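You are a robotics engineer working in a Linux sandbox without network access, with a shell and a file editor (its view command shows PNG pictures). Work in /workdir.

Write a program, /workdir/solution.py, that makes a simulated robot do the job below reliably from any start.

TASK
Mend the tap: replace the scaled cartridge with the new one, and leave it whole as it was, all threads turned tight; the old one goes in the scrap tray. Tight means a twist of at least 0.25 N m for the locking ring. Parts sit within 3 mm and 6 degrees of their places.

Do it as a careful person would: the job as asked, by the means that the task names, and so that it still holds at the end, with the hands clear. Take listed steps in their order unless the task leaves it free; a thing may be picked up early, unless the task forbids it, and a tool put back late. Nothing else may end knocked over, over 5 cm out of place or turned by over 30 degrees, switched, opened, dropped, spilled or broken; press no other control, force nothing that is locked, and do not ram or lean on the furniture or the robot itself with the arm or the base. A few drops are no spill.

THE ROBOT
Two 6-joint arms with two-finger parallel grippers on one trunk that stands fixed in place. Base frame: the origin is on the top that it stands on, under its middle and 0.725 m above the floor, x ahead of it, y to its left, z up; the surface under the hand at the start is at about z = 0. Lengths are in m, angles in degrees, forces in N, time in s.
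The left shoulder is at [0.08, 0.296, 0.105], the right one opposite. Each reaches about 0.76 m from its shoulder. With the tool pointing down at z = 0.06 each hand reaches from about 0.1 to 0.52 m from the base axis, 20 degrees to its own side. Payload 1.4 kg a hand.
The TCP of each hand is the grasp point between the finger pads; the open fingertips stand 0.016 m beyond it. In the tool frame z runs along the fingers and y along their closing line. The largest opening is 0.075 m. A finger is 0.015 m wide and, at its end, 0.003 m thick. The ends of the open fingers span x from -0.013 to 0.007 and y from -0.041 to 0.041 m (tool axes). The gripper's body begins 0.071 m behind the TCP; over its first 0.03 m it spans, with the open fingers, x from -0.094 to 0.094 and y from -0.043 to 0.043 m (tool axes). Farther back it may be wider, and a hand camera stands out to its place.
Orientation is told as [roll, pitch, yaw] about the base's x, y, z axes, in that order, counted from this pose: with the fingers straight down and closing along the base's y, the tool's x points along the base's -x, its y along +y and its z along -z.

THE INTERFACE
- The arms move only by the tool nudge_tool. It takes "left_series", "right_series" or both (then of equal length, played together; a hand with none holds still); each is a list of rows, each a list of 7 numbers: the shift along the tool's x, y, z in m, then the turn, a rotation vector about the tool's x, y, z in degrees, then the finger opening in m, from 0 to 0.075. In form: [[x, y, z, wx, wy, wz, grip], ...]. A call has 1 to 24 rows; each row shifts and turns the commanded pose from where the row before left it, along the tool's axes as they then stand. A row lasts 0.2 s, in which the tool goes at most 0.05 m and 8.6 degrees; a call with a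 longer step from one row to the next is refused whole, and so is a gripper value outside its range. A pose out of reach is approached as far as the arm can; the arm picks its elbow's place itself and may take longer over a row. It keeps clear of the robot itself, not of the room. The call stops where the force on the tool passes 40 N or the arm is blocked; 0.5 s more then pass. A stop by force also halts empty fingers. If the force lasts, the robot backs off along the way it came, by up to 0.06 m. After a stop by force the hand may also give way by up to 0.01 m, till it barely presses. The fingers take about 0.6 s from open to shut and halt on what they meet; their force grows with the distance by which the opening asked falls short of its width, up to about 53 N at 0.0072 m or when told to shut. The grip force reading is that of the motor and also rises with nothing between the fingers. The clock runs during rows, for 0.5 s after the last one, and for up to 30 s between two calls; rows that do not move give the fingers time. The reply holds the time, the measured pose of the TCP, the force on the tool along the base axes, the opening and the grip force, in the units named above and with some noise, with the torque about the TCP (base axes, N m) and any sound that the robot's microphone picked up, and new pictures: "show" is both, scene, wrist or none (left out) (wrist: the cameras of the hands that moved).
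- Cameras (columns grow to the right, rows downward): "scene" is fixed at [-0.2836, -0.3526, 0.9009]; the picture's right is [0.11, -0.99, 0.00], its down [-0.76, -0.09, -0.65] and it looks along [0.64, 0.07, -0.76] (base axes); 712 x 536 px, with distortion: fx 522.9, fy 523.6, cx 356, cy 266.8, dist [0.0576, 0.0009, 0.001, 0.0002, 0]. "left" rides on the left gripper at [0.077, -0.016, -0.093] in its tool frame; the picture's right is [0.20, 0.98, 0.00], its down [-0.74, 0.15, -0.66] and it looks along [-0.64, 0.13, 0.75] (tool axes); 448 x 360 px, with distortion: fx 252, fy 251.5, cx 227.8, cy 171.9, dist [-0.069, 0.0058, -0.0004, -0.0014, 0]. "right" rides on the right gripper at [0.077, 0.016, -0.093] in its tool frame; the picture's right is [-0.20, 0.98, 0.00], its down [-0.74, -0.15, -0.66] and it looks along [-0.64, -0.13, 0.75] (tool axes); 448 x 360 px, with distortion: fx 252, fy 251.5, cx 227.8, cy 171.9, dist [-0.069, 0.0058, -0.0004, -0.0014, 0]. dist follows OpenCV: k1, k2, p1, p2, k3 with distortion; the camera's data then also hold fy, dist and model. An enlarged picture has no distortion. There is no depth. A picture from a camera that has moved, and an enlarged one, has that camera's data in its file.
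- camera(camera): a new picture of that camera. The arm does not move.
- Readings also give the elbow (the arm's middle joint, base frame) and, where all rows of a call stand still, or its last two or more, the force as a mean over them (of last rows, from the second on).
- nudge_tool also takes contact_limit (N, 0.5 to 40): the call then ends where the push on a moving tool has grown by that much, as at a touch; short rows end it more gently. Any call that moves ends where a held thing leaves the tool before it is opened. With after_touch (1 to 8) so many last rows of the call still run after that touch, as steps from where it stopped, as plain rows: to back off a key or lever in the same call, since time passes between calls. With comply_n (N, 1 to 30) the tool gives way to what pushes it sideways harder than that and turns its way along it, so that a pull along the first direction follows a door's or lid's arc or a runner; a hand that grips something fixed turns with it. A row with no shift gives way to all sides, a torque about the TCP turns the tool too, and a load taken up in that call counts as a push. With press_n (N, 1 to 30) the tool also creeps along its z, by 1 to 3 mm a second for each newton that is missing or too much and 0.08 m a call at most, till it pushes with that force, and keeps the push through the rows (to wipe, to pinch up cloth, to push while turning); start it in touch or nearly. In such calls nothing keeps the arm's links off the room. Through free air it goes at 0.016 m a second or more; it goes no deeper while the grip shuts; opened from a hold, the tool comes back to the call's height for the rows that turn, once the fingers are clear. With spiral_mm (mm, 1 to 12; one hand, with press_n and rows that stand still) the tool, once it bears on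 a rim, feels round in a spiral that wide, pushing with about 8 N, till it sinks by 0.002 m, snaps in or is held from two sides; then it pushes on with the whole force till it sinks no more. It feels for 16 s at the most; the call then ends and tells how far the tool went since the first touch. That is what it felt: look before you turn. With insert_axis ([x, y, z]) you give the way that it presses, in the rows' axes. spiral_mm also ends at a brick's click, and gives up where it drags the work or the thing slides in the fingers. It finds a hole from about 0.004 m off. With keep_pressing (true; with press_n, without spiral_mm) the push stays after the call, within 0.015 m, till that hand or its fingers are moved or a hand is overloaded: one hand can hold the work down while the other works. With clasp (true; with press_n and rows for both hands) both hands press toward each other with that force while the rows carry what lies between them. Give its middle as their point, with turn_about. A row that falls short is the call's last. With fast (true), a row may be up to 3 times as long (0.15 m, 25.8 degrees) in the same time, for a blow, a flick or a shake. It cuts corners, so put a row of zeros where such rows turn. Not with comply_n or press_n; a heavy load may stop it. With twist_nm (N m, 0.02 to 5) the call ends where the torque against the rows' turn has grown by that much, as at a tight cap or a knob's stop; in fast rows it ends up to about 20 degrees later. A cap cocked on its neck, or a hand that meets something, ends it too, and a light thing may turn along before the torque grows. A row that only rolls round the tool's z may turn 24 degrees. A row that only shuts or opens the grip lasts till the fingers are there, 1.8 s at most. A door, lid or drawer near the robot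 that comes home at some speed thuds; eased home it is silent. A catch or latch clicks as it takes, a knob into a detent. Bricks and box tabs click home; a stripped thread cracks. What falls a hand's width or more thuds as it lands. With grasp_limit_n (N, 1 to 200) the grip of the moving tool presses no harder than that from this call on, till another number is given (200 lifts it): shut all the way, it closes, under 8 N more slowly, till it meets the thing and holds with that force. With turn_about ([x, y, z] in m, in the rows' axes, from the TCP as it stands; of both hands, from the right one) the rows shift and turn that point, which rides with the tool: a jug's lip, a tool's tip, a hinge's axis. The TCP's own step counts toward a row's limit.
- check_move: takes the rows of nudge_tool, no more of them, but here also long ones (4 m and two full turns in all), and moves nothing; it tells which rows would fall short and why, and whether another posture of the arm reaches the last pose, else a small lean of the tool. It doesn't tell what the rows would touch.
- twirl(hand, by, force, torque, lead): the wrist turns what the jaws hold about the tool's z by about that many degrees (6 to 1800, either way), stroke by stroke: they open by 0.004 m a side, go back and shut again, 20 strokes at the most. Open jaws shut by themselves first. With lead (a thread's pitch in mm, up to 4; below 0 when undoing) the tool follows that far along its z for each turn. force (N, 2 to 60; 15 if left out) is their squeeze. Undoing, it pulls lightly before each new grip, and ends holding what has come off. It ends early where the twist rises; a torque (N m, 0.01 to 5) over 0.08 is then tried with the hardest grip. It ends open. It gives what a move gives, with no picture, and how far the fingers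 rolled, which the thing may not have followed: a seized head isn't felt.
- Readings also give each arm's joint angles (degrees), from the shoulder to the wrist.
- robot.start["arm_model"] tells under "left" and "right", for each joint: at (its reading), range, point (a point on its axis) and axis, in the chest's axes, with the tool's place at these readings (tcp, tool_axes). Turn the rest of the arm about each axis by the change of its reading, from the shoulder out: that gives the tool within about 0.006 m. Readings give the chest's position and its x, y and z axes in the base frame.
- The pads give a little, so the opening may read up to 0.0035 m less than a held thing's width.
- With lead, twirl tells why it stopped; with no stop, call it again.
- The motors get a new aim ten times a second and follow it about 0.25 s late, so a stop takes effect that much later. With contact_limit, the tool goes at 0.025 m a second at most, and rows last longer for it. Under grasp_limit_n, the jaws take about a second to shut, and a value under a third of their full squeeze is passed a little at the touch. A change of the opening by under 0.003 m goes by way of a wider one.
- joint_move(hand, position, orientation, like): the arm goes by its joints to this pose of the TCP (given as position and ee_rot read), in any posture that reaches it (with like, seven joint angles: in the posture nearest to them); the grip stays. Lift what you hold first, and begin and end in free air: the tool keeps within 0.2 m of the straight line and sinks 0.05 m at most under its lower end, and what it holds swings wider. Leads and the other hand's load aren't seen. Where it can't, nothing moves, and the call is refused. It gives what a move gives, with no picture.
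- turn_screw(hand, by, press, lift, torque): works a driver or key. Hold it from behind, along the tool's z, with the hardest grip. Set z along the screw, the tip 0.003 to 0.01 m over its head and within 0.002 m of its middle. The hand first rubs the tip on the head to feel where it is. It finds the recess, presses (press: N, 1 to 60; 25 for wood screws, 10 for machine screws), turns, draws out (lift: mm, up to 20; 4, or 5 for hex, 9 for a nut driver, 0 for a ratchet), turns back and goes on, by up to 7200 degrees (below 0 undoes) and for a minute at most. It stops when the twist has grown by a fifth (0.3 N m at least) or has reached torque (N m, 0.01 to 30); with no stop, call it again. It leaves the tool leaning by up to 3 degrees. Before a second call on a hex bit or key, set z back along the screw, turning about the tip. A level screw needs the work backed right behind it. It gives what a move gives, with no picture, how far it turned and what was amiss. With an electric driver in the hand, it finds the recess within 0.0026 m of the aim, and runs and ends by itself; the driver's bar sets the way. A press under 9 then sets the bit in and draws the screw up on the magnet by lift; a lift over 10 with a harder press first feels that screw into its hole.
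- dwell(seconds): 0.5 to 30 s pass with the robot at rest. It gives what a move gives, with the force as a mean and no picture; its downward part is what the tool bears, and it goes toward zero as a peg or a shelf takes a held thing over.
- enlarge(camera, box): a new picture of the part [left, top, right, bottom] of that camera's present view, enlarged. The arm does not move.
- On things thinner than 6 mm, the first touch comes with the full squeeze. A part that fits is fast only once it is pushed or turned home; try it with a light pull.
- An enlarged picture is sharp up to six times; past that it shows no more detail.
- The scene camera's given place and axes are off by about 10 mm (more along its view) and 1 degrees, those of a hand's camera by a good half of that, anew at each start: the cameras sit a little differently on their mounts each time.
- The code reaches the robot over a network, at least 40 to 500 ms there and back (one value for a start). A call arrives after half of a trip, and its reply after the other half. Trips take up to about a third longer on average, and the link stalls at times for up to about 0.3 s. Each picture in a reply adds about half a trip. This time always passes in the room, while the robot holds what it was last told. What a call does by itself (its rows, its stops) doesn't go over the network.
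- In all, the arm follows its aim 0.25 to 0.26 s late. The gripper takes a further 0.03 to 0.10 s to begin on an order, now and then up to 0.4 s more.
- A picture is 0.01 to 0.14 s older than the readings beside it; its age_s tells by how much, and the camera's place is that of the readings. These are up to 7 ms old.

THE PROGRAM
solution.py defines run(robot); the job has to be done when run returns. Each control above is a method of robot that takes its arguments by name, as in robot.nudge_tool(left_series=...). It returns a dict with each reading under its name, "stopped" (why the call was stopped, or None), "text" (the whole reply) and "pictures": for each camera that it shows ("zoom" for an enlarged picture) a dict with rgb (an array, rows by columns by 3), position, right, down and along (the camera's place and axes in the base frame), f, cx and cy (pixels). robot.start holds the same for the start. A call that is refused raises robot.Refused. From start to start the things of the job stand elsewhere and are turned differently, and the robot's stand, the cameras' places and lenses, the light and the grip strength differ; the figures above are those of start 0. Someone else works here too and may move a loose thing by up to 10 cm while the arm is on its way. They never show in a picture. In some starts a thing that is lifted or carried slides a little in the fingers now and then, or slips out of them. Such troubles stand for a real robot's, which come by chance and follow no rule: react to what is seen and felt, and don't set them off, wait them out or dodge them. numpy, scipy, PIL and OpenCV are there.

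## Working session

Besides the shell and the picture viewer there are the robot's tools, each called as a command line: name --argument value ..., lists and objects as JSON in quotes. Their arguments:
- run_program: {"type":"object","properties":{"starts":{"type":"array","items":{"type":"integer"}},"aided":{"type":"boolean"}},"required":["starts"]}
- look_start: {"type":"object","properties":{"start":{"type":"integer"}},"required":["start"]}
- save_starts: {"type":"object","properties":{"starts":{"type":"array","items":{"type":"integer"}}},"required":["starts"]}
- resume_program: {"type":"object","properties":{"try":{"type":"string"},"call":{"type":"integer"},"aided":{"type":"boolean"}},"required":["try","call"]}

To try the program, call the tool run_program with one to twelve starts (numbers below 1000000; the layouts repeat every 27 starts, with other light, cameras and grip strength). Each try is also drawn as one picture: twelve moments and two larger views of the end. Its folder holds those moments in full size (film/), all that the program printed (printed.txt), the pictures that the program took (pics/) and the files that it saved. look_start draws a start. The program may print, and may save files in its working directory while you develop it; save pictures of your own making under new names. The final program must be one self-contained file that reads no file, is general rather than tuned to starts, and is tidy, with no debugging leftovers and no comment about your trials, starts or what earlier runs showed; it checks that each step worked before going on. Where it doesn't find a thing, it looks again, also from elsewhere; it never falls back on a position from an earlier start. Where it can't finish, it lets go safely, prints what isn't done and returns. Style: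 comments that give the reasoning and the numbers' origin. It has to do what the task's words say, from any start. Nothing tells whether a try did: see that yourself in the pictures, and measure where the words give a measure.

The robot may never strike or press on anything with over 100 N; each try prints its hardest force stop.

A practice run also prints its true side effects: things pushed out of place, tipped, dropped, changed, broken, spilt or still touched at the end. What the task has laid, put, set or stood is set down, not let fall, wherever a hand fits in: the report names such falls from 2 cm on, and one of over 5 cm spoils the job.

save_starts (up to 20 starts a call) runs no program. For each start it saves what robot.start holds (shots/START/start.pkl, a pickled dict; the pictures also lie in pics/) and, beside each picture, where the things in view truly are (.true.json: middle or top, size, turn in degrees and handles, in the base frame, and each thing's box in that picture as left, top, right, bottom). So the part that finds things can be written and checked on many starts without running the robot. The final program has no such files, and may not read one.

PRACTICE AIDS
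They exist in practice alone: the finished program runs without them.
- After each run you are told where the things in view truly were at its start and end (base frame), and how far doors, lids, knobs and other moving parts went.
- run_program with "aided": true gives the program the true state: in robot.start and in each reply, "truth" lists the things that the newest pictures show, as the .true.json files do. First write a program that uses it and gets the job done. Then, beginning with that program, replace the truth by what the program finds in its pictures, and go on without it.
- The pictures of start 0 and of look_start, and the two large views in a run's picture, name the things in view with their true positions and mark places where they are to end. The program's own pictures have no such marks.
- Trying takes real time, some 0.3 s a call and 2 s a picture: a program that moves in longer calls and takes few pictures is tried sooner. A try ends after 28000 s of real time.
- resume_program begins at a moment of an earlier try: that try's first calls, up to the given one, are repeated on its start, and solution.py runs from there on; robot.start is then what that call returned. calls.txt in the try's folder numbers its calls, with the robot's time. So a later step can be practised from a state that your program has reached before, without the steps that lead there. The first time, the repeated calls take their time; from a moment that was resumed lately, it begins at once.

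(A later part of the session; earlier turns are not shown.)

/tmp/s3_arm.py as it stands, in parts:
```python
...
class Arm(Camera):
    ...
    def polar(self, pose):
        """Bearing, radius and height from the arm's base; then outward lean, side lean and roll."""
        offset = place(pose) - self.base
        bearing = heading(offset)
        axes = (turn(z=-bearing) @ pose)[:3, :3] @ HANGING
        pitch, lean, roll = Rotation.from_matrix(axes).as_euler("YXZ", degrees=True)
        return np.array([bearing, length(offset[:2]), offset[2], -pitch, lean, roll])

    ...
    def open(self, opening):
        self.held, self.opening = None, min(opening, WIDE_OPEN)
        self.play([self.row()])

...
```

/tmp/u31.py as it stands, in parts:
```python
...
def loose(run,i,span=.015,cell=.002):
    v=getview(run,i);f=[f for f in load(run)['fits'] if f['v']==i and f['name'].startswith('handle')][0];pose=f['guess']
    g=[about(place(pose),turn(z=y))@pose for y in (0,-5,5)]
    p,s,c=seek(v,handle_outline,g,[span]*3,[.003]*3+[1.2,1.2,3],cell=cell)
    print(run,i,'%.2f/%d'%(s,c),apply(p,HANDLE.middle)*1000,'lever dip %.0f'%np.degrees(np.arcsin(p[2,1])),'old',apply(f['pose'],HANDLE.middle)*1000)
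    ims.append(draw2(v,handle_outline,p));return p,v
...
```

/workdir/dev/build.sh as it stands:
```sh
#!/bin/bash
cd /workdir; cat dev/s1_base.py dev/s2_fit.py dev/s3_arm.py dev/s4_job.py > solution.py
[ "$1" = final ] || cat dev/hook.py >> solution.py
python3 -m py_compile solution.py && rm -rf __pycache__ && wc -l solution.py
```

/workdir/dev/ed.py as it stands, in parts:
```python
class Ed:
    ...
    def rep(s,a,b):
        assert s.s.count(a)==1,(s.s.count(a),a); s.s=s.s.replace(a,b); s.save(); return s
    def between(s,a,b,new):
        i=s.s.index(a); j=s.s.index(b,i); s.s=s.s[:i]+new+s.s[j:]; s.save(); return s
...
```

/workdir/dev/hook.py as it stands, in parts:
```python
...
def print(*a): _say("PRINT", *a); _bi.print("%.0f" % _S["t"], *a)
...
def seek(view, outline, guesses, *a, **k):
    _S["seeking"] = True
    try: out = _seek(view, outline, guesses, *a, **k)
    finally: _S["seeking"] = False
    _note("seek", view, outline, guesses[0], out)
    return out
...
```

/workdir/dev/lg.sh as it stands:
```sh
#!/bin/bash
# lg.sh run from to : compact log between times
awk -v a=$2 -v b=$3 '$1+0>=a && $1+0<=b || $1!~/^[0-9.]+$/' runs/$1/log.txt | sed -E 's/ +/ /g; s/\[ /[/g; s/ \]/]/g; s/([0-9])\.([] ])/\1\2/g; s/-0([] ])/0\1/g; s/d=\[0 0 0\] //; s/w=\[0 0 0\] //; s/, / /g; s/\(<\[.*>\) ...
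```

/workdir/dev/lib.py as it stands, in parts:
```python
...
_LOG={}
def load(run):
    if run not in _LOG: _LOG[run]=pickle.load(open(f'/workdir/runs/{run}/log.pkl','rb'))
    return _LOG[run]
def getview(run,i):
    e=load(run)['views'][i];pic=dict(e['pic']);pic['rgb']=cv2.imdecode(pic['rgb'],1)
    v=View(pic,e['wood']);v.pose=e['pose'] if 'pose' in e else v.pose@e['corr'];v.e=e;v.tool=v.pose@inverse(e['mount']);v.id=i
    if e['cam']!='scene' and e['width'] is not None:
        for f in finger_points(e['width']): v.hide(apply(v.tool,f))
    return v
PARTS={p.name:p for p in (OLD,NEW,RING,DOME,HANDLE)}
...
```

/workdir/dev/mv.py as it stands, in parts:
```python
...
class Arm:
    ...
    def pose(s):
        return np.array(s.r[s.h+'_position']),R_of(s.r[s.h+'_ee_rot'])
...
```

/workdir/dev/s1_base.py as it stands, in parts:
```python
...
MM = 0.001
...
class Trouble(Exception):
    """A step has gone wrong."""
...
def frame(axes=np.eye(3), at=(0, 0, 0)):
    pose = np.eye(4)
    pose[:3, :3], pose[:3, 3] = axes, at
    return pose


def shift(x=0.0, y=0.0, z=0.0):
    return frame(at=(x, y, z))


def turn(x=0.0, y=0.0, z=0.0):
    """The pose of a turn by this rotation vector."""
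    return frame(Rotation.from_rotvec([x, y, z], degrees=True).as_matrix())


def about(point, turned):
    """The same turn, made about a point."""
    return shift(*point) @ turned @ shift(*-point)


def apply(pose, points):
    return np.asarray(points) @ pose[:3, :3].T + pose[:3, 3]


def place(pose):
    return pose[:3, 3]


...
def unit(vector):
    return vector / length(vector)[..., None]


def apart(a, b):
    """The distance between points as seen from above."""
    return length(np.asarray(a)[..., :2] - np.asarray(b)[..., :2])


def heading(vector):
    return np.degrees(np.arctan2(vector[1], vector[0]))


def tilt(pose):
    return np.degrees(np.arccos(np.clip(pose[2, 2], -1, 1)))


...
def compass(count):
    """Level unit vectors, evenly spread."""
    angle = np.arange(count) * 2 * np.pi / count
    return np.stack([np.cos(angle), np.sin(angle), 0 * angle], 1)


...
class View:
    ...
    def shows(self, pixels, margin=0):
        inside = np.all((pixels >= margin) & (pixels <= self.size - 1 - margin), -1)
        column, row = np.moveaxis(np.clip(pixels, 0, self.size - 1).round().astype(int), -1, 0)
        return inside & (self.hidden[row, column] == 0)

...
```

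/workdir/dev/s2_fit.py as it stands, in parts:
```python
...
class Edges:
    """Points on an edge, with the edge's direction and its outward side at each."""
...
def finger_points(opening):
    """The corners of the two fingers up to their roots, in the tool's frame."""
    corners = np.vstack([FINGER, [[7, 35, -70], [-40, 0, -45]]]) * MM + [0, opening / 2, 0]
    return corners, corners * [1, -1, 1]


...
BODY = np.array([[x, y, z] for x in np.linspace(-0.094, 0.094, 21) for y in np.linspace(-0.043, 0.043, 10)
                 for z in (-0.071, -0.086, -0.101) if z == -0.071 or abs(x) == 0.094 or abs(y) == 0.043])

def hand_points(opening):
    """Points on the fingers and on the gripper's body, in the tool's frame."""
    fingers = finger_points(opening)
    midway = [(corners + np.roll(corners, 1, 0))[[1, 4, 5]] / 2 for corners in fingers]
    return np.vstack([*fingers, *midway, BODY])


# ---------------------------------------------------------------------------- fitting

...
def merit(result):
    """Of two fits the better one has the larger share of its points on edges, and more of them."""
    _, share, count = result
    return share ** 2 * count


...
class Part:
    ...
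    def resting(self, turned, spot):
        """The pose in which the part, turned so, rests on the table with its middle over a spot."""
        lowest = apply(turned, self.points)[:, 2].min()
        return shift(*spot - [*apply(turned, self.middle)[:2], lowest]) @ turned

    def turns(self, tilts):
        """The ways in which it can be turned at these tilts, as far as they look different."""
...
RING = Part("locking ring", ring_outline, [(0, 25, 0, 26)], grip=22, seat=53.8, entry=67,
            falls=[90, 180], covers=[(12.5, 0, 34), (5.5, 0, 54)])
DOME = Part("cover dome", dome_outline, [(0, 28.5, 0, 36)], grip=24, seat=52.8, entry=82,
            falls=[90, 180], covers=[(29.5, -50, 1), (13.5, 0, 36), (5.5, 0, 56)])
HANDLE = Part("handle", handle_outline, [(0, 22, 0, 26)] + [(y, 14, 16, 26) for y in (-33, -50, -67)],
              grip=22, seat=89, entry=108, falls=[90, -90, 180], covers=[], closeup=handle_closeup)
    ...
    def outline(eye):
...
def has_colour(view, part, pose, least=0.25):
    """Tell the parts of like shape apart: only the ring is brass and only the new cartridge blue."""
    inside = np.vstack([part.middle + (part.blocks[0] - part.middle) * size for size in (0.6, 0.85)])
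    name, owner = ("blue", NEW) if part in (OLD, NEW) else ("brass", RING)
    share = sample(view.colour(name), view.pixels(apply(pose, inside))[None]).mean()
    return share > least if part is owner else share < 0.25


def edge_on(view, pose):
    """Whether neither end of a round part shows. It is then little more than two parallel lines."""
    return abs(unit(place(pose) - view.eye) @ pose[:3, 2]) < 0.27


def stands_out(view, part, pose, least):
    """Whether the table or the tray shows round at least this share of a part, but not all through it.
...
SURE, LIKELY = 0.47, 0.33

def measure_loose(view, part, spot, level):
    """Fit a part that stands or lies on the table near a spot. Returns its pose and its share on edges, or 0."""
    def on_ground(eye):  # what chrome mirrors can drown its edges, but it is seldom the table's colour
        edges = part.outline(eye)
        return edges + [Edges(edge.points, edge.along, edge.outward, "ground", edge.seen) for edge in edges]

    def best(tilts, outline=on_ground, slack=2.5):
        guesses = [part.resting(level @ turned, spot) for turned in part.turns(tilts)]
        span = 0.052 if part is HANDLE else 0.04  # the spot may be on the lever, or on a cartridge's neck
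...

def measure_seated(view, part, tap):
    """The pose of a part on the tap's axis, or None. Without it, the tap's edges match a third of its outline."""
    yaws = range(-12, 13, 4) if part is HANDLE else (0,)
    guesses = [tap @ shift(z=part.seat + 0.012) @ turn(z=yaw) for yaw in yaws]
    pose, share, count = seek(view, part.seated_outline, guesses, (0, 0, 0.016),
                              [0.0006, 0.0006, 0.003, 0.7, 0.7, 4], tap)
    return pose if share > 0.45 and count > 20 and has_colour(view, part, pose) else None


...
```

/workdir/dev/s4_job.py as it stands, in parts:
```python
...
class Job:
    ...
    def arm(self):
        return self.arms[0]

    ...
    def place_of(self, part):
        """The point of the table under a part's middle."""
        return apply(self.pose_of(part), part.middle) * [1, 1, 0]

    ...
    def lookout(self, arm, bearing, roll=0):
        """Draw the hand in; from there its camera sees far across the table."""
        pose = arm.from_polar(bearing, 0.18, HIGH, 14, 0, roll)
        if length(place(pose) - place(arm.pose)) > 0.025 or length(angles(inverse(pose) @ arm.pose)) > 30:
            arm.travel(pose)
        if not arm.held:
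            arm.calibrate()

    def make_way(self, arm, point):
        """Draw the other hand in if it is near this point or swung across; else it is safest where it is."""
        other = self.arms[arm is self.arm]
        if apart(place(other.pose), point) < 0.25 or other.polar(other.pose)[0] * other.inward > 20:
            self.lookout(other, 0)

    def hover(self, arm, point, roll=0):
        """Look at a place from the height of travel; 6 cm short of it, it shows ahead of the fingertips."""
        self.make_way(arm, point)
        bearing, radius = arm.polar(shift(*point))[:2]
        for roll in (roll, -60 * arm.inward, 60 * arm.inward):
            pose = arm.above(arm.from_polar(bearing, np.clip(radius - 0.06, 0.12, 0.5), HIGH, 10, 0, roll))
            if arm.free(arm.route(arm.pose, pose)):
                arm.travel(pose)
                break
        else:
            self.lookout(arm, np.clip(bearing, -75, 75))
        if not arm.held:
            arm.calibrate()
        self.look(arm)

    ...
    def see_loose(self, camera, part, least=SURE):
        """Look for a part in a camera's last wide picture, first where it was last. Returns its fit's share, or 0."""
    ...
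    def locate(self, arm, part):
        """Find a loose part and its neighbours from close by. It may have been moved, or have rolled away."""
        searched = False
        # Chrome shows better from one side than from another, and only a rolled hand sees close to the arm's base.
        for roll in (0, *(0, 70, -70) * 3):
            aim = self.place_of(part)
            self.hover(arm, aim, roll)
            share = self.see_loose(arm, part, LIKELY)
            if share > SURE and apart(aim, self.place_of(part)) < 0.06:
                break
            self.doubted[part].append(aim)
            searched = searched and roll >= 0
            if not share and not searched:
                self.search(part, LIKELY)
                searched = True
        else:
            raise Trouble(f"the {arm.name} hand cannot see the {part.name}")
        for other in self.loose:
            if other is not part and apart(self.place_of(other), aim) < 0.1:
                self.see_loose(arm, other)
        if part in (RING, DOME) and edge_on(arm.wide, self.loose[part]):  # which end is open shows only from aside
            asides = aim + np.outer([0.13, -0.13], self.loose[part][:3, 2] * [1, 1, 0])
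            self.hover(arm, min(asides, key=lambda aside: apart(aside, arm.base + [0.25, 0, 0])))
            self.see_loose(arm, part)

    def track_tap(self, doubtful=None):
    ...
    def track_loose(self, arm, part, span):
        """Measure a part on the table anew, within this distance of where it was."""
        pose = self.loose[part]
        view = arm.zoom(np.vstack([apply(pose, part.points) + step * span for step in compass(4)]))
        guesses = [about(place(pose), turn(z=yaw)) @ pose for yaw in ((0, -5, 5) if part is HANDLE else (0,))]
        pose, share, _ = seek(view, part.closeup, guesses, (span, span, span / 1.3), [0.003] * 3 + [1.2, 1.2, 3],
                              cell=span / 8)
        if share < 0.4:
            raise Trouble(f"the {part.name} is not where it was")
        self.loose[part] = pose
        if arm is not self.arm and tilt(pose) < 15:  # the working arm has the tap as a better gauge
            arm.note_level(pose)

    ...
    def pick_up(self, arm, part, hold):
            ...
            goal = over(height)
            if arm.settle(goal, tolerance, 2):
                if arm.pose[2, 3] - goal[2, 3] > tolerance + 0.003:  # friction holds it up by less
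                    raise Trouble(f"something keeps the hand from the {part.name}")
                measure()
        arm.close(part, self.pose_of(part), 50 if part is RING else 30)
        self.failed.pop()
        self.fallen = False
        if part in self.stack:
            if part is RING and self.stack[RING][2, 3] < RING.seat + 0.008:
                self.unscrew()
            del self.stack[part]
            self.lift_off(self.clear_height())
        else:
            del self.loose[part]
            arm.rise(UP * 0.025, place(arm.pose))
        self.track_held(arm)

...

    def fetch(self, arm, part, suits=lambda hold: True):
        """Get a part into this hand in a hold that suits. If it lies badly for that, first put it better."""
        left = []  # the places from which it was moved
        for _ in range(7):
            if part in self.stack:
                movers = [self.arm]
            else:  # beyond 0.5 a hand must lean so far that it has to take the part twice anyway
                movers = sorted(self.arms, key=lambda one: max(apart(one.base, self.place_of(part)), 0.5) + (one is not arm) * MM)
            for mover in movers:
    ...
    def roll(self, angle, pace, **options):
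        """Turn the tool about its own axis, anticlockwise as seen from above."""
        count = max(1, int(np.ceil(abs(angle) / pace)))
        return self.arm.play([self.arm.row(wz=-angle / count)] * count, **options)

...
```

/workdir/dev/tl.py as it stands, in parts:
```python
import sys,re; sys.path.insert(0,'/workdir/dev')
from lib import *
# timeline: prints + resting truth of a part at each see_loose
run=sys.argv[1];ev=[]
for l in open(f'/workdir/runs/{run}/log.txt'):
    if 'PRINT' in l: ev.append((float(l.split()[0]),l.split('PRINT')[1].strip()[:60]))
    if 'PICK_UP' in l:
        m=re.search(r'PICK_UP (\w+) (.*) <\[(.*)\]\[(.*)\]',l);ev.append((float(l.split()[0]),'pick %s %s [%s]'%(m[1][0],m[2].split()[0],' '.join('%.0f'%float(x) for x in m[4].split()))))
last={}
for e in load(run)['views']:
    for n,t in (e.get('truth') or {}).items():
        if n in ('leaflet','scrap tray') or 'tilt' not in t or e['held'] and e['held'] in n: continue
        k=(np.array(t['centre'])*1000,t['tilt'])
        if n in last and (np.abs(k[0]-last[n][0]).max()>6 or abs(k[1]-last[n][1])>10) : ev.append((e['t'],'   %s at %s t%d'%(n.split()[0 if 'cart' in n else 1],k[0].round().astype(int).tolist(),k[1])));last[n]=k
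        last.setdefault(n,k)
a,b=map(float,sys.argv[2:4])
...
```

View /tmp/m.png

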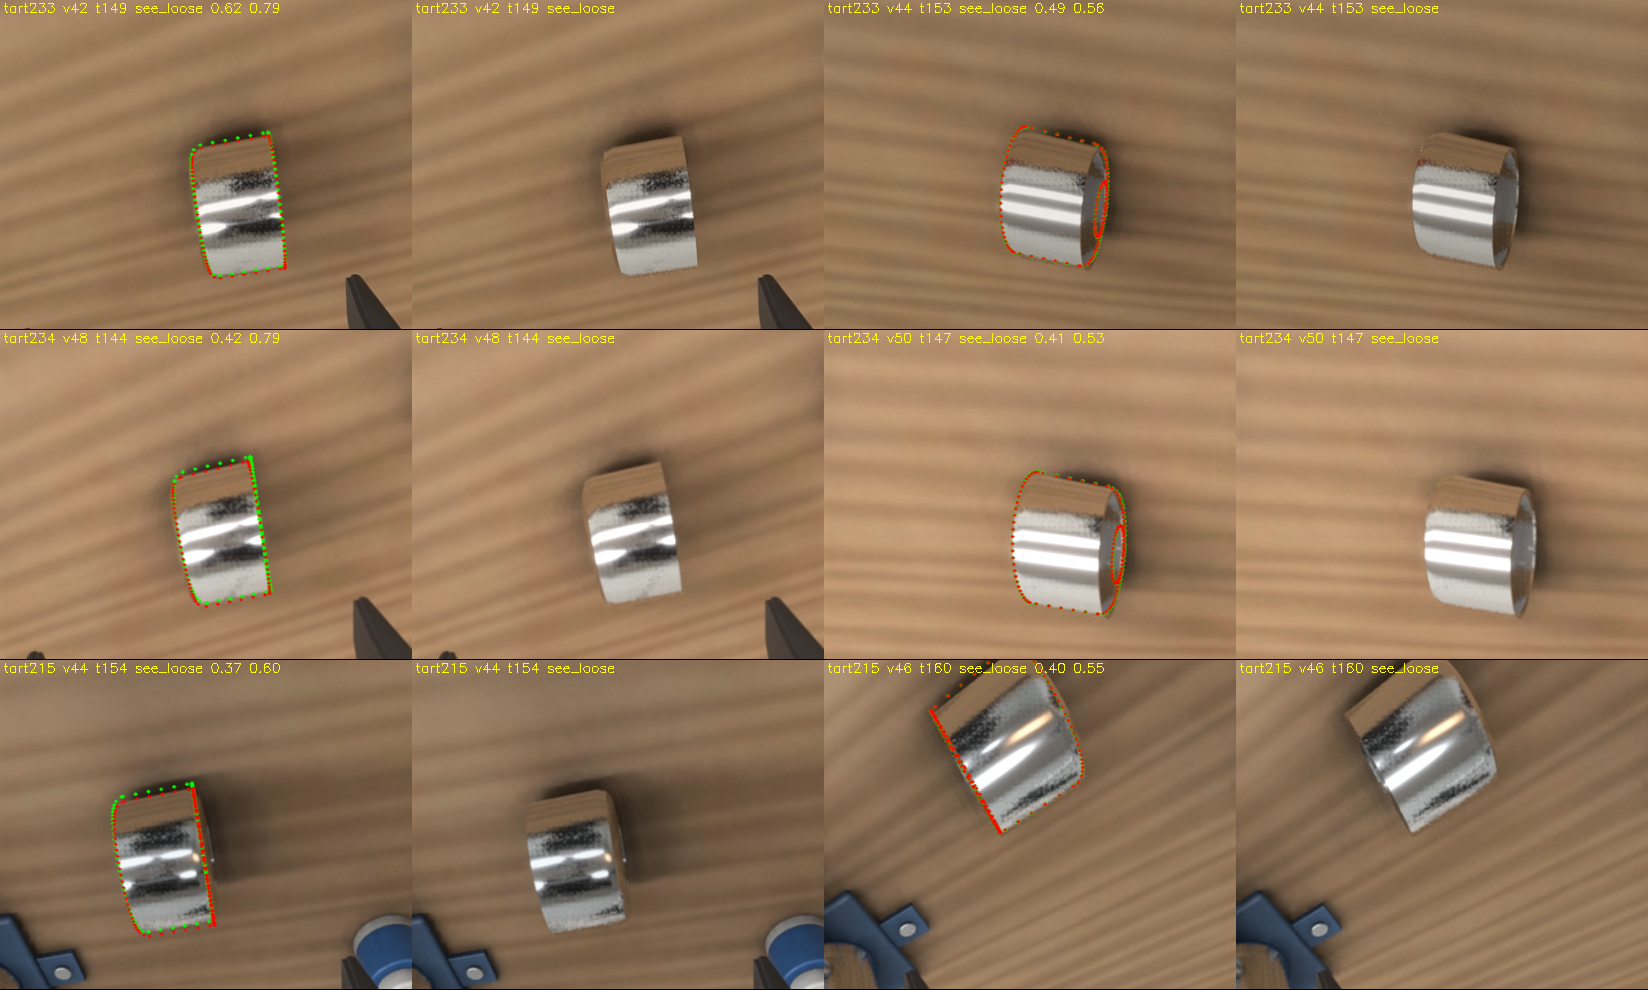

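```bash
cd /workdir && cat > dev/u55.py <<'E'
exec(open('/workdir/dev/lib.py').read())
import os
cases=[]
for d in sorted(glob.glob('/workdir/runs/0[12]*')):
    run=os.path.basename(d)
    if not os.path.exists(d+'/log.pkl'): continue
    try: L=load(run)
    except Exception: continue
    best={}
    for f in L['fits']:
        if f['name'] in('dome_outline','ring_outline') and f['where'] and f['where'][-1]=='see_loose' and 60<tilt(f['pose'])<120 and f['share']>.45:
            e=L['views'][f['v']]
            if e['truth'] and e['cam']!='scene':
                nm='cover dome' if 'dome' in f['name'] else 'locking ring'
                t=e['truth'].get(nm)
                if t: best[f['v']]=(f,nm,t)
    for v,(f,nm,t) in best.items(): cases.append((run,v,f,nm,t))
    _LOG.pop(run)
print(len(cases)); print(cases[0][4])
pickle.dump([(r,v,{k:f[k] for k in('pose','share','count')},nm,t) for r,v,f,nm,t in cases],open('/workdir/dev/cups.pkl','wb'))
E
time python3 dev/u55.py
```

```text
356
{'name': 'cover dome', 'centre': [0.306, -0.119, 0.091], 'size': [0.057, 0.057, 0.036], 'yaw': -45.0, 'tilt': 22, 'foot_top_z': [0.063, 0.119]}
real	0m13.582s
user	0m3.929s
sys	0m8.099s
```

```bash
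cd /workdir && cat > dev/u56.py <<'E'
exec(open('/workdir/dev/lib.py').read())
from multiprocessing import Pool
C=pickle.load(open('/workdir/dev/cups.pkl','rb'))
C=[c for c in C if 80<c[4].get('tilt',0)<100 and apart(c[4]['centre'],place(c[2]['pose']))<.04]
print(len(C))
def one(c):
    run,i,f,nm,t=c;part=PARTS[nm];v=getview(run,i);pose=f['pose']
    out=[]
    for p in (pose,pose@about(part.middle,turn(x=180))):
        g=[shift(*unit(place(p)-v.eye)*d)@p for d in (0,-.008,.008,-.016,.016)]
        g=[about(apply(q,part.middle),turn(z=y))@q for q in g for y in (0,-4,4)]
        out.append(seek(v,part.outline,g,(.002,.002,0),[.005]*3+[2]*2+[4],v.pose))
    e=unit(apply(pose,part.middle)-v.eye)@pose[:3,2]
    return run,i,nm,e,t['yaw'],out
with Pool(8) as P: R=P.map(one,C,chunksize=4)
pickle.dump(R,open('/workdir/dev/cups2.pkl','wb'))
for run,i,nm,e,yaw,(a,b) in R:
    print(run[:3],run[9:],i,nm[:5],'e%.2f'%e,'%.2f/%d %.2f/%d'%(a[1],a[2],b[1],b[2]),'r%.2f'%(merit(b)/merit(a)),'axis %.0f true %.0f'%(heading(a[0][:3,2]),yaw),'FLIP' if merit(b)>merit(a) else '')
E
nproc; time python3 dev/u56.py > /tmp/o.txt; head -1 /tmp/o.txt; grep -c . /tmp/o.txt; grep cover /tmp/o.txt | head -90
```

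```text
2
119
120
017 33 153 cover e-0.06 0.80/61 0.82/119 r2.01 axis 86 true -5 FLIP
017 33 164 cover e-0.07 0.57/66 0.62/90 r1.60 axis 127 true 37 FLIP
017 33 186 cover e-0.06 0.77/57 0.83/122 r2.48 axis 129 true 40 FLIP
017 33 206 cover e-0.06 0.84/63 0.86/125 r2.06 axis 129 true 39 FLIP
017 33 237 cover e-0.08 0.58/67 0.76/111 r2.87 axis 132 true 39 FLIP
017 33 247 cover e0.31 0.62/91 0.45/52 r0.30 axis -51 true 39 
017 40 34 cover e0.20 0.58/84 0.48/56 r0.47 axis -15 true -106 
017 40 36 cover e0.37 0.59/86 0.50/58 r0.49 axis -16 true -106 
017 40 131 cover e0.07 0.74/108 0.71/54 r0.46 axis -130 true -39 
017 40 154 cover e0.06 0.82/119 0.74/53 r0.36 axis -107 true 162 
017 42 151 cover e-0.07 0.67/51 0.75/110 r2.72 axis 52 true -41 FLIP
017 42 162 cover e0.07 0.72/105 0.68/52 r0.45 axis -28 true 61 
017 42 174 cover e0.11 0.46/67 0.47/55 r0.88 axis -26 true -118 
017 57 24 cover e0.31 0.65/69 0.53/40 r0.39 axis 18 true -75 
017 57 26 cover e0.52 0.73/106 0.53/61 r0.30 axis 18 true -75 
017 57 124 cover e0.06 0.80/117 0.93/71 r0.82 axis -77 true 11 
017 57 172 cover e-0.07 0.53/61 0.59/86 r1.77 axis 109 true 17 FLIP
017 57 173 cover e-0.07 0.58/67 0.75/110 r2.79 axis 110 true 17 FLIP
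017 57 204 cover e-0.24 0.82/95 0.51/75 r0.31 axis 105 true -168 
017 57 216 cover e0.07 0.79/116 0.68/52 r0.33 axis -78 true -170 
017 57 263 cover e-0.07 0.50/57 0.67/98 r3.06 axis 104 true -170 FLIP
017 57 274 cover e0.07 0.58/84 0.67/51 r0.83 axis -77 true -169 
018 127 42 cover e-0.02 0.80/57 0.65/47 r0.55 axis -128 true -34 
018 127 44 cover e0.21 0.65/95 0.57/66 r0.54 axis -128 true -34 
018 127 155 cover e-0.04 0.89/67 0.80/117 r1.41 axis 66 true 161 FLIP
018 127 157 cover e-0.29 0.81/94 0.43/63 r0.19 axis 67 true 161 
018 127 168 cover e-0.03 0.89/64 0.72/105 r1.07 axis 68 true 162 FLIP
018 127 170 cover e-0.27 0.80/93 0.47/69 r0.26 axis 68 true 162 
018 127 181 cover e-0.02 0.89/64 0.81/58 r0.74 axis 67 true 162 
018 127 183 cover e-0.27 0.78/91 0.47/68 r0.26 axis 68 true 162 
018 127 194 cover e-0.04 0.77/58 0.64/94 r1.12 axis 68 true 162 FLIP
018 127 196 cover e-0.27 0.78/91 0.47/68 r0.26 axis 67 true 162 
018 127 207 cover e0.04 0.60/87 0.75/57 r1.04 axis -112 true 161 FLIP
018 127 209 cover e-0.26 0.81/94 0.47/68 r0.24 axis 67 true 161 
018 127 220 cover e-0.03 0.86/62 0.83/59 r0.89 axis 68 true 162 
018 127 222 cover e-0.27 0.79/92 0.45/66 r0.23 axis 68 true 162 
020 162 39 cover e0.06 0.64/94 0.57/66 r0.55 axis -137 true -47 
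020 162 41 cover e0.28 0.59/86 0.53/60 r0.56 axis -135 true -47 
020 162 44 cover e0.07 0.65/95 0.61/71 r0.66 axis -138 true -47 
020 162 46 cover e0.32 0.57/83 0.47/55 r0.46 axis -135 true -47 
020 162 49 cover e0.10 0.72/105 0.62/72 r0.51 axis -136 true -47 
020 162 51 cover e0.31 0.58/85 0.47/55 r0.43 axis -135 true -47 
020 162 56 cover e0.32 0.59/86 0.48/56 r0.44 axis -136 true -47 
020 162 59 cover e0.07 0.66/96 0.56/65 r0.49 axis -137 true -47 
020 162 61 cover e0.32 0.58/85 0.48/56 r0.45 axis -135 true -47 
020 164 74 cover e-0.59 0.87/100 0.46/67 r0.19 axis 155 true -117 
024 215 46 cover e0.57 0.57/83 0.47/54 r0.44 axis 47 true 137 
024 215 56 cover e0.57 0.60/88 0.43/50 r0.29 axis 45 true 136 
024 215 67 cover e-0.06 0.51/59 0.68/100 r3.07 axis 139 true -133 FLIP
024 215 69 cover e-0.12 0.61/65 0.60/83 r1.23 axis -43 true -133 FLIP
024 215 80 cover e-0.59 0.92/107 0.51/74 r0.21 axis 138 true -132 
024 216 93 cover e0.04 0.74/108 0.68/48 r0.37 axis -112 true -23 
024 216 95 cover e-0.26 0.53/61 0.62/90 r2.03 axis 68 true -23 FLIP
024 216 106 cover e0.06 0.86/126 0.75/57 r0.34 axis -114 true -24 
024 216 108 cover e-0.31 0.53/62 0.61/89 r1.87 axis 67 true -24 FLIP
024 216 119 cover e0.07 0.82/119 0.71/54 r0.34 axis -122 true -32 
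024 216 121 cover e0.29 0.64/94 0.51/59 r0.39 axis -122 true -32 
024 219 36 cover e0.01 0.85/61 0.75/49 r0.64 axis -80 true 8 
024 219 38 cover e-0.22 0.78/90 0.47/68 r0.27 axis -80 true 8 
024 232 35 cover e0.16 0.68/99 0.53/61 r0.37 axis -145 true -57 
024 232 37 cover e0.36 0.57/83 0.40/46 r0.27 axis -145 true -57 
025 213 26 cover e-0.59 0.81/80 0.54/73 r0.41 axis 175 true -92 
025 214 38 cover e-0.05 0.72/55 0.74/108 r2.05 axis 91 true 2 FLIP
025 214 40 cover e0.25 0.66/97 0.58/67 r0.52 axis -90 true 2 
025 215 44 cover e0.07 0.59/86 0.56/65 r0.68 axis -47 true -135 
025 215 46 cover e0.09 0.55/74 0.56/57 r0.79 axis 136 true -135 
025 215 65 cover e-0.06 0.52/60 0.61/89 r2.06 axis 132 true -137 FLIP
025 215 67 cover e-0.04 0.55/61 0.66/92 r2.15 axis -47 true -137 FLIP
025 215 71 cover e0.07 0.71/103 0.79/60 r0.73 axis -47 true -137 
025 215 73 cover e0.13 0.62/82 0.54/53 r0.49 axis 133 true -137 
025 227 25 cover e0.37 0.64/93 0.45/52 r0.28 axis -21 true -110 
025 233 42 cover e0.02 0.81/58 0.68/49 r0.60 axis -98 true -9 
025 233 44 cover e-0.23 0.55/64 0.62/90 r1.76 axis 82 true -9 FLIP
025 233 66 cover e-0.06 0.75/57 0.79/115 r2.23 axis 79 true -12 FLIP
025 233 68 cover e0.27 0.63/92 0.53/61 r0.46 axis -101 true -12 
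025 233 144 cover e-0.12 0.69/80 0.66/96 r1.09 axis 84 true -6 FLIP
025 233 186 cover e-0.07 0.74/86 0.74/108 r1.25 axis 85 true -6 FLIP
025 233 222 cover e0.60 0.59/41 0.63/36 r1.02 axis -99 true -6 FLIP
025 233 227 cover e0.11 0.64/93 0.69/80 r1.01 axis -96 true -6 FLIP
025 234 48 cover e0.03 0.79/57 0.69/50 r0.67 axis -96 true -11 
025 234 50 cover e-0.25 0.53/62 0.50/74 r1.06 axis 84 true -11 FLIP
025 234 73 cover e-0.05 0.75/54 0.76/55 r1.06 axis 84 true 169 FLIP
025 234 75 cover e0.17 0.59/86 0.47/55 r0.41 axis -96 true 169 
real	0m35.968s
user	1m3.648s
sys	0m7.155s
```

```bash
cd /workdir && grep locki /tmp/o.txt; cat dev/ed.py; python3 dev/tl.py 025_start220 0 400 | head -60
```

```text
020 182 52 locki e0.08 0.75/109 0.62/91 r0.58 axis -34 true -120 
020 182 54 locki e-0.20 0.81/118 0.62/91 r0.46 axis -33 true -120 
020 182 65 locki e0.10 0.75/109 0.68/99 r0.75 axis -38 true 56 
020 182 67 locki e0.19 0.58/85 0.53/77 r0.74 axis 141 true 56 
020 182 70 locki e0.08 0.76/111 0.66/97 r0.67 axis -38 true 56 
020 182 72 locki e0.21 0.62/84 0.55/75 r0.70 axis 142 true 56 
020 184 78 locki e-0.00 0.81/58 0.78/56 r0.90 axis -131 true 138 
020 184 80 locki e0.31 0.57/83 0.44/64 r0.46 axis -130 true 138 
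020 184 83 locki e0.03 0.83/122 0.84/122 r1.01 axis 49 true 138 FLIP
020 184 85 locki e0.27 0.54/79 0.53/78 r0.96 axis -130 true 138 
020 184 88 locki e-0.02 0.82/120 0.82/120 r1.00 axis -132 true 138 
020 184 90 locki e0.27 0.53/77 0.51/74 r0.89 axis -130 true 138 
020 184 93 locki e0.02 0.82/120 0.82/120 r1.00 axis 49 true 138 
020 184 95 locki e0.28 0.51/74 0.47/68 r0.78 axis -130 true 138 
020 184 98 locki e0.03 0.81/119 0.86/126 r1.19 axis 49 true 138 FLIP
020 184 100 locki e0.27 0.55/80 0.47/69 r0.64 axis -131 true 138 
020 186 114 locki e0.05 0.90/132 0.89/130 r0.96 axis -66 true -152 
020 186 116 locki e-0.21 0.86/126 0.59/86 r0.32 axis -65 true -152 
020 186 119 locki e0.05 0.92/134 0.92/135 r1.02 axis -64 true -152 FLIP
020 186 121 locki e-0.27 0.91/133 0.64/93 r0.34 axis -65 true -152 
024 216 152 locki e0.53 0.67/51 0.89/66 r2.29 axis 10 true -81 FLIP
024 216 154 locki e-0.36 0.84/122 0.60/87 r0.36 axis -171 true -81 
024 233 50 locki e0.05 0.92/134 0.96/140 r1.14 axis -116 true 152 FLIP
024 233 52 locki e0.31 0.58/85 0.55/80 r0.83 axis -115 true 152 
025 213 85 locki e0.05 0.91/133 0.89/130 r0.93 axis -64 true 30 
025 213 87 locki e-0.19 0.84/123 0.61/89 r0.37 axis -63 true 30 
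025 213 90 locki e0.05 0.97/141 0.95/138 r0.94 axis -63 true 30 
025 213 92 locki e-0.26 0.91/133 0.64/94 r0.35 axis -63 true 30 
025 215 99 locki e-0.61 0.85/124 0.61/94 r0.39 axis 150 true 60 
025 215 101 locki e-0.53 0.81/118 0.64/94 r0.51 axis 150 true 60 
025 227 82 locki e-0.01 0.89/66 0.88/65 r0.96 axis -128 true 143 
025 227 84 locki e0.24 0.53/77 0.48/70 r0.75 axis -127 true 143 
025 233 105 locki e0.05 0.77/112 0.73/106 r0.85 axis -121 true -31 
025 233 107 locki e-0.33 0.79/115 0.59/86 r0.41 axis 61 true -31 
025 234 111 locki e0.05 0.90/131 0.87/128 r0.92 axis -80 true -173 
025 234 113 locki e0.24 0.55/80 0.54/79 r0.96 axis 102 true -173 
class Ed:
    def __init__(s,f): s.f='/workdir/dev/'+f+'.py'; s.s=open(s.f).read()
    def rep(s,a,b):
        assert s.s.count(a)==1,(s.s.count(a),a); s.s=s.s.replace(a,b); s.save(); return s
    def between(s,a,b,new):
        i=s.s.index(a); j=s.s.index(b,i); s.s=s.s[:i]+new+s.s[j:]; s.save(); return s
    def save(s): open(s.f,'w').write(s.s)
76 pick r handle [-180 0 -120]; 100 Trouble: the handle slipped.; 106 handle at [279, -162, 18] t90; 156 pick r handle [-90 75 -0]; 171 Trouble: something keeps the hand from the handle.; 194 pick r handle [-90 45 -0]; 209 Trouble: the handle is not where it was.; 236 pick r handle [-90 75 -0]; 250 Trouble: something keeps the hand from the handle.; 274 pick r handle [-90 45 0]; 292 Trouble: something keeps the hand from the handle.; 298 Trouble: the hands cannot get at the handle.; 372 pick r handle [-90 75 -0]; 388 Trouble: something keeps the hand from the handle.
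```

```bash
cd /workdir && cat dev/u54.py; python3 dev/u54.py 2>&1 | tail -40
```

```text
import sys,os; sys.path.insert(0,'/workdir/dev')
from lib import *
import lib
rows=[]
for d in sorted(glob.glob('/workdir/runs/02[1-5]*')):
    run=os.path.basename(d)
    if not os.path.exists(d+'/log.pkl'): continue
    L=load(run)
    for f in L['fits']:
        if f['where'][-1:]!=['track_loose']: continue
        e=L['views'][f['v']];nm={'handle':'handle','handle_closeup':'handle','dome':'cover dome','ring':'locking ring','new_cartridge':'new cartridge','old_cartridge':'scaled cartridge'}[f['name'].replace('_outline','')]
        part=PARTS[nm];tool=e['pose']@inverse(e['mount']);foot=apply(f['pose'],part.points)[:,2].min()
        rows.append(dict(run=run,v=f['v'],name=nm,foot=foot*1000,share=f['share'],count=f['count'],tilt=tilt(f['pose']),lean=180-tilt(tool),cam=e['cam'],tapz=e['tap'][2,3]*1000,z=tool[2,3]*1000,moved=length(place(f['pose'])-place(f['guess']))*1000))
    lib._LOG.pop(run)
pickle.dump(rows,open('/tmp/tl.pkl','wb'))
for nm in PARTS:
  for lo,hi in ((0,45),(45,135),(135,181)):
    for l0,l1 in ((0,20),(20,60)):
        R=[r for r in rows if r['name']==nm and lo<=r['tilt']<hi and l0<=r['lean']<l1 and r['share']>.4]
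        if R: print(nm,lo,l0,len(R),'foot',np.percentile([r['foot'] for r in R],[0,5,50,95,100]).round(),'-tap',np.percentile([r['foot']-r['tapz'] for r in R],[0,5,50,95,100]).round(),'share',np.percentile([r['share'] for r in R],[0,5,50]).round(2).tolist())
print([(r['run'][-3:],r['name'][:3],round(r['tilt']),round(r['share'],2),int(r['count'])) for r in rows if r['share']<=.4])
scaled cartridge 0 0 38 foot [-1.  0.  2.  6.  8.] -tap [-11.  -9.  -3.   5.   6.] share [0.5, 0.56, 0.76]
scaled cartridge 45 0 11 foot [-9. -5. 10. 12. 12.] -tap [-9. -5. -0.  1.  1.] share [0.42, 0.51, 0.78]
scaled cartridge 45 20 28 foot [-0.  1.  5. 13. 13.] -tap [-10.  -9.   2.   6.   6.] share [0.49, 0.62, 0.83]
new cartridge 0 0 179 foot [ 0.  1.  2.  8. 10.] -tap [-12. -10.   0.   8.  11.] share [0.59, 0.77, 0.95]
new cartridge 45 0 30 foot [-1. -1.  2.  5.  5.] -tap [-8. -7.  1.  3.  4.] share [0.41, 0.43, 0.69]
new cartridge 45 20 54 foot [-9. -8.  3. 19. 19.] -tap [-18. -18.   2.   7.   8.] share [0.65, 0.68, 0.9]
locking ring 0 0 125 foot [-4. -3. -1.  2.  3.] -tap [-12. -11.  -4.  -0.   1.] share [0.79, 0.82, 0.88]
locking ring 45 0 20 foot [-4. -3. -1.  1.  2.] -tap [-10.  -9.  -4.   0.   2.] share [0.68, 0.71, 0.82]
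locking ring 45 20 15 foot [-7. -7.  3. 12. 12.] -tap [-18. -18.   0.   2.   2.] share [0.77, 0.82, 0.87]
locking ring 135 20 32 foot [-2. -2.  4. 11. 11.] -tap [-7. -5. -3.  0.  1.] share [0.53, 0.63, 0.71]
cover dome 0 0 100 foot [-9. -1.  1.  3.  4.] -tap [-13. -10.  -2.   2.   3.] share [0.43, 0.71, 0.8]
cover dome 45 0 41 foot [-17. -11.   3.   6.   7.] -tap [-18. -14.  -3.   4.   5.] share [0.43, 0.47, 0.69]
cover dome 45 20 47 foot [-9. -8.  3.  6. 19.] -tap [-19. -18.  -3.   6.   9.] share [0.43, 0.52, 0.82]
cover dome 135 20 49 foot [-2. -0.  3. 14. 21.] -tap [-4. -2.  0.  6. 12.] share [0.62, 0.64, 0.77]
handle 0 0 118 foot [-8. -5.  0.  3.  6.] -tap [-18. -12.  -3.  -0.   1.] share [0.48, 0.53, 0.63]
handle 45 0 24 foot [-42. -40.  -6.   1.   1.] -tap [-47. -44. -11.  -2.  -2.] share [0.41, 0.41, 0.51]
handle 45 20 16 foot [-31. -28.  -5.   1.   1.] -tap [-36. -33.  -8.  -3.  -2.] share [0.44, 0.44, 0.51]
handle 135 0 5 foot [-3. -3. -0.  0.  0.] -tap [-13. -12. -10.  -9.  -9.] share [0.66, 0.67, 0.72]
handle 135 20 10 foot [-20. -19.  -5.   5.   5.] -tap [-29. -28. -13.  -1.  -1.] share [0.65, 0.66, 0.77]
[('203', 'han', 2, np.float64(0.24), 35), ('204', 'loc', 1, np.float64(0.17), 13), ('207', 'new', 2, np.float64(0.0), 0), ('233', 'loc', 2, np.float64(0.07), 8), ('234', 'han', 89, np.float64(0.34), 68), ('234', 'han', 89, np.float64(0.35), 48), ('234', 'han', 89, np.float64(0.39), 63), ('234', 'han', 88, np.float64(0.38), 60), ('213', 'loc', 87, np.float64(0.39), 56), ('213', 'new', 87, np.float64(0.3), 32), ('213', 'new', 93, np.float64(0.15), 15), ('213', 'new', 90, np.float64(0.27), 28), ('213', 'new', 92, np.float64(0.26), 24), ('215', 'cov', 179, np.float64(0.21), 30), ('216', 'new', 6, np.float64(0.01), 1), ('220', 'han', 91, np.float64(0.4), 50), ('220',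 'han', 91, np.float64(0.4), 49), ('220', 'han', 91, np.float64(0.39), 43), ('233', 'cov', 179, np.float64(0.3), 35)]
```

```bash
cd /workdir && dev/lg.sh 025_start220 140 172 200 | grep -v check | head -70
```

```text
 155.5 #80 r 8r d=[-20.5 149 5.6] w=[-9.4 0.1 -43.9] g=58 -> p=[234.7 -165 159.3] e=[0.2 -9.8 37.3] F=[-0.4 -2.0 -1.2] Tz=-0.01 o=57.8
 155.5 CALIBRATE
 155.5 SEE_LOOSE right handle 0.33
 155.5 seek v51 o 0.20/44 [-1.6 3.6 2][0.3 -0.2 -15.3] -> <[280.8 -122.8 2.9][2.3 0.6 -15.3]>
 155.5 seek v51 handle 0.28/31 [-6.9 -7.3 10.3][-0.8 -0.8 0.7] -> <[272.2 -128.4 12.9][1.4 -0.2 -14.6]>
 155.5 seek v51 o 0.55/118 [3.2 4.1 19.9][-0.2 179.9 -3.8] -> <[289.3 -122.1 23.3][90.9 -79.7 -88.5]>
 155.5 seek v51 handle 0.70/75 [-0.7 0.2 -0.4][0.1 0 -0.5] -> <[289.7 -121.8 22.6][91 -79.2 -88.4]>
 155.5 = 0.7009
 155.5 CHOOSE right handle <[289.7 -121.8 22.6][91 -79.2 -88.4]> 
 155.5 CHOOSE right handle <[289.7 -121.8 22.6][91 -79.2 -88.4]> (<[3.7 -13 4.6][90 60 -180]>,<[2.4 -13 5.4][90 75 -180]>,<[0.9 -13 5.9][-90 90 0]>,<[-0.7 -13 5.9][-90 75 0]>)
 155.5 = <[-0.7 -13 5.9][-90 75 0]>
 155.5 PICK_UP right handle <[-0.7 -13 5.9][-90 75 0]>
 162.6 #84 r 1r g=41 -> p=[235.4 -164 160] e=[0.2 -9.9 37.5] F=[0.6 0.1 -0.5] Tz=-0.01 o=45.5
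 165.9 #85 r 14r d=[-32.9 -31.3 102.4] w=[-9.6 9.2 -55.3] g=41 -> p=[278.5 -125 74.3] e=[0.0 3.9 92.9] F=[0.7 -0.3 1.3] Tz=0.01 o=40.6
 165.9 TRACK_LOOSE right handle 0.032
 165.9 seek v52 handle 0.49/41 [-14.6 -4.6 0.2][-4.4 -0.6 -0.1] -> <[289.6 -123.5 7.5][89.6 -79.2 -91.6]>
 167.4 #87 r 2r d=[-3.2 1.8 20.7] w=[-0.4 0.3 4.8] g=41 -> p=[275.2 -120.8 52.6] e=[-0.2 4.4 88.2] F=[2.4 1.3 0.3] Tz=0.05 o=40.6
 167.4 settled pick_up tol 5.0 over -0.8 miss 3.0
 167.4 TRACK_LOOSE right handle 0.016
 167.4 seek v53 handle 0.50/57 [3.4 -1.4 -1.2][1 -0.2 0] -> <[290.8 -125.6 10.5][91.6 -79.2 -92.6]>
 169.0 #89 r 2r d=[3 -2.6 22.5] w=[0.2 -0.2 -0.8] g=41 -> p=[276.7 -123.6 29.1] e=[-0.4 4.1 88.7] F=[-1.4 -2.7 -0.3] Tz=-0.01 o=40.6
 169.0 settled pick_up tol 3.0 over -1.3 miss 2.6
 169.0 TRACK_LOOSE right handle 0.016
 169.0 seek v54 handle 0.40/50 [-16.2 13.4 -1.4][4.8 0.6 -0.1] -> <[292.5 -109.4 -2.8][93.5 -79.1 -89.5]>
 170.5 #91 r 2r d=[-14.9 -2.7 25.2] w=[0.6 0 -5.1] g=41 -> p=[279.6 -116 14.3] e=[-0.7 5.1 93.4] F=[-1.1 -0.4 6.5] Tz=-0.02 o=40.6
 171.3 #92 r 1r d=[-6.5 -0.2 10.8] w=[0 -1 -0.4] g=41 -> p=[279.3 -115.1 13.7] e=[-0.9 5.3 93.8] F=[-0.1 -1.1 14.1] Tz=0.0 o=40.6
 171.3 settled pick_up tol 1.0 over 10.8 miss 11.7
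 171.3 PRINT Trouble: something keeps the hand from the handle.
 171.3 RECOVER handle 50
```

```bash
cd /workdir && cat > /tmp/a.py <<'E'
exec(open('/workdir/dev/lib.py').read())
s=pickle.load(open(sorted(glob.glob('/workdir/shots/*/start.pkl'))[0],'rb'))
for n in('right','left'):
    m=s['arm_model'][n];T=frame(np.array(m['tool_axes']).T,m['tcp'])
    for p,a,at in zip(m['point'],m['axis'],m['at']): print(n,apply(inverse(T),p)*1000,np.round(T[:3,:3].T@a,2)*10,at)
E
python3 /tmp/a.py; python3 dev/tl.py 025_start215 100 330; ls runs/025_start215 runs/025_start215/film | head -40
```

```text
right [336.5  -3.2  64.6] [  0.2   0.  -10. ] 0.42
right [317.3  -2.9  23.3] [ 0.1 10.   0. ] 25.8
right [317.3  -2.9  23.3] [0. 0. 0.] 0.0
right [ 207.2   -1.2 -216.6] [ 0.1 10.   0. ] 73.71
right [ -44.     0.4 -240.3] [ 0.1 10.   0. ] 81.62
right [ -83.5    0.2 -166.3] [10.  -0.1 -0. ] 89.74
right [ -44.    0. -131.] [-0. -0. 10.] 0.33
left [232.8  55.8  89. ] [-0.3 -0.  10. ] 11.22
left [214.2  52.   47.6] [-1.9  9.8 -0. ] 4.08
left [214.2  52.   47.6] [0. 0. 0.] 0.0
left [ 202.4   48.3 -216.2] [-1.9  9.8 -0. ] 95.61
left [ -43.9   -0.3 -240.3] [-1.9  9.8 -0. ] 81.73
left [ -82.8   -7.7 -166.2] [-9.8 -1.9  0. ] 89.73
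left [ -44.    -0.  -130.9] [ -0.   0. -10.] 11.16
117 pick r cover [12 38 19]; 154 dome at [221, -151, 28] t90; 160 TEST cramped cover dome; 160 pick r cover [-90 -90 0]; 196 Trouble: the right hand was stopped: stopped in row 1 (right; 201 pick r cover [39 10 78]; 201 dome at [186, -106, 18] t180; 239 dome at [228, -147, 29] t90; 243 pick r cover [180 -70 180]; 254 Trouble: something keeps the hand from the cover dome.; 267 pick r cover [180 -50 -0]; 302 pick r locking [-180 0 -105]; 309 dome at [246, -109, 18] t0
runs/025_start215:
calls.txt
film
film.png
log.pkl
log.txt
pics
printed.txt
solution.py

runs/025_start215/film:
00_0s.png
01_28s.png
02_80s.png
03_121s.png
04_172s.png
05_241s.png
06_377s.png
07_522s.png
08_645s.png
09_756s.png
10_940s.png
11_1090s.png
```

```bash
cd /workdir && cat > /tmp/e.py <<'E'
exec(open('/workdir/dev/ed.py').read())
f=Ed('s2_fit')
f.rep('''

def hand_points(opening):
    """Points on the fingers and on the gripper's body, in the tool's frame."""
    fingers = finger_points(opening)
    midway = [(corners + np.roll(corners, 1, 0))[[1, 4, 5]] / 2 for corners in fingers]
    return np.vstack([*fingers, *midway, BODY])
''','''
# The wrist's motors behind it. By the arm's model they lie on an axis 44 mm beside the tool's.
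WRIST = np.vstack([compass(24) * 0.045 + [-0.044, 0, z] for z in np.arange(-0.12, -0.22, -0.012)])


def hand_points(opening):
    """Points on the fingers, the gripper's body and the wrist, in the tool's frame."""
    fingers = finger_points(opening)
    midway = [(corners + np.roll(corners, 1, 0))[[1, 4, 5]] / 2 for corners in fingers]
    return np.vstack([*fingers, *midway, BODY, WRIST])
''')
f.rep('''def edge_on(view, pose):
    """Whether neither end of a round part shows. It is then little more than two parallel lines."""
    return abs(unit(place(pose) - view.eye) @ pose[:3, 2]) < 0.27
''','''def glimpse(view, pose):
    """By how many degrees a round part shows one of its ends. At 0 it is little more than two parallel lines."""
    return np.degrees(np.arcsin(abs(unit(place(pose) - view.eye) @ pose[:3, 2])))
''')
f.between('def measure_loose(','def measure_seated(','''def on_table(view, part, pose, highest):
    """The pose, slid along the line of sight until the part's foot lies between -5 mm and this height."""
    ray, foot = place(pose) - view.eye, apply(pose, part.points)[:, 2].min()
    return shift(*ray / ray[2] * (np.clip(foot, -0.005, highest) - foot)) @ pose


def measure_loose(view, part, spot, level):
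    """Fit a part that stands or lies on the table near a spot. Returns its pose and its share on edges, or 0."""
    def on_ground(eye):  # what chrome mirrors can drown its edges, but it is seldom the table's colour
        edges = part.outline(eye)
        return edges + [Edges(edge.points, edge.along, edge.outward, "ground", edge.seen) for edge in edges]

    def refine(pose, slack=2.0):
        # The table's height, by the readings, is uncertain too: that moves the part along the line of sight.
        guesses = [shift(*unit(place(pose) - view.eye) * depth) @ pose for depth in (0, -0.008, 0.008, -0.016, 0.016)]
        return seek(view, part.outline, guesses, (0.002, 0.002, 0), [0.005] * 3 + [slack, slack, 4], view.pose)

    def best(tilts, outline=on_ground, slack=2.5):
        guesses = [part.resting(level @ turned, spot) for turned in part.turns(tilts)]
        span = 0.052 if part is HANDLE else 0.04  # the spot may be on the lever, or on a cartridge's neck
        pose = seek(view, outline, guesses, (span, span, 0), [0.008] * 3 + [slack, slack, 8], level, 0.004)[0]
        return refine(pose, 0.8 * slack)

    found = best([0])
    if found[1] < 0.8 or found[2] < 60:  # a good fit to a small piece of the outline proves little
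        toppled = best(part.falls)
        if part in (RING, DOME) and tilt(toppled[0]) < 135:  # against the table, a lying cup's ends look alike
            toppled = max(toppled, refine(toppled[0] @ about(part.middle, turn(x=180))), key=merit)
        found = toppled if merit(toppled) > 1.3 * merit(found) else found
    if part in (RING, DOME) and 0.2 < found[1] < 0.6:  # a cup may have come to rest on something
        leaning = max((best([angle], part.outline, 7) for angle in (26, 154)), key=merit)
        found = leaning if leaning[1] > 0.65 and merit(leaning) > 1.5 * merit(found) else found
    pose, share, count = found
    # The leaflet and the robot are full of parallel lines; a true part may be at the table's edge, though.
    ground = 0.85 if share < SURE else 0.72 if glimpse(view, pose) < 15.5 else 0.45
    if count <= 30 or not has_colour(view, part, pose) or not stands_out(view, part, pose, ground):
        return pose, 0.0
    # The size tells the distance to 15 mm; the table's height, by the readings, lies between -5 and 7.
    return on_table(view, part, pose, 0.007), share


''')
j=Ed('s4_job')
j.rep('''        if part in (RING, DOME) and edge_on(arm.wide, self.loose[part]):  # which end is open shows only from aside
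            asides = aim + np.outer([0.13, -0.13], self.loose[part][:3, 2] * [1, 1, 0])
            self.hover(arm, min(asides, key=lambda aside: apart(aside, arm.base + [0.25, 0, 0])))
            self.see_loose(arm, part)
''','''        asides = aim + np.outer([0.14, -0.14], self.loose[part][:3, 2] * [1, 1, 0])
        for aside in sorted(asides, key=lambda aside: apart(aside, arm.base + [0.25, 0, 0])):
            if part in (RING, DOME) and glimpse(arm.wide, self.loose[part]) < 12:  # which end is open does not show
                self.hover(arm, aside)
                self.see_loose(arm, part)
''')
j.rep('''        if share < 0.4:
            raise Trouble(f"the {part.name} is not where it was")
        self.loose[part] = pose
''','''        # Toppled chrome shows few edges, and they may make it seem up to 45 mm farther away than the table.
        faint = part in (DOME, HANDLE) and tilt(pose) > 45
        if share < (LIKELY if faint else 0.4):
            raise Trouble(f"the {part.name} is not where it was")
        self.loose[part] = on_table(view, part, pose, 0.02) if faint else pose
''')
j.rep('''        self.make_way(arm, point)
        bearing, radius = arm.polar(shift(*point))[:2]
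''','''        self.make_way(arm, point)
        if arm.idle and arm is not self.arm:  # the leaflet may stand right beside it: draw in before swinging
            self.lookout(arm, 0)
        bearing, radius = arm.polar(shift(*point))[:2]
''')
j.rep('''            if part in self.stack:
                movers = [self.arm]
            else:  # beyond 0.5 a hand must lean so far that it has to take the part twice anyway
                movers = sorted(self.arms, key=lambda one: max(apart(one.base, self.place_of(part)), 0.5) + (one is not arm) * MM)
            for mover in movers:
''','''            for mover in self.movers(arm, part):
''')
j.rep('''    def fetch(self, arm, part''','''    def movers(self, arm, part):
        """The arms that may take up a part which is wanted in this one, the better one first."""
        if part in self.stack:
            return [self.arm]
        other = self.arms[arm is self.arm]
        own, others = (apart(one.base, self.place_of(part)) for one in (arm, other))
        if own > max(others, 0.5):  # that far out a hand must lean so much that it has to take the part twice anyway
            return [other, arm]
        return [arm, other] if others < 0.56 else [arm]

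    def fetch(self, arm, part''')
E
python3 /tmp/e.py && grep -n edge_on dev/s*.py; dev/build.sh; cat dev/test.off
```

```text
2013 solution.py
{"drop":["handle","cover dome","locking ring","scaled cartridge","new cartridge"],"p":0.6,"natural":0.4}
```

```bash
cd /workdir && echo '{"drop":["handle","cover dome"],"p":1,"natural":0.25,"steps":2,"cap":700}' > dev/test.json
```

```text
(no output)
```

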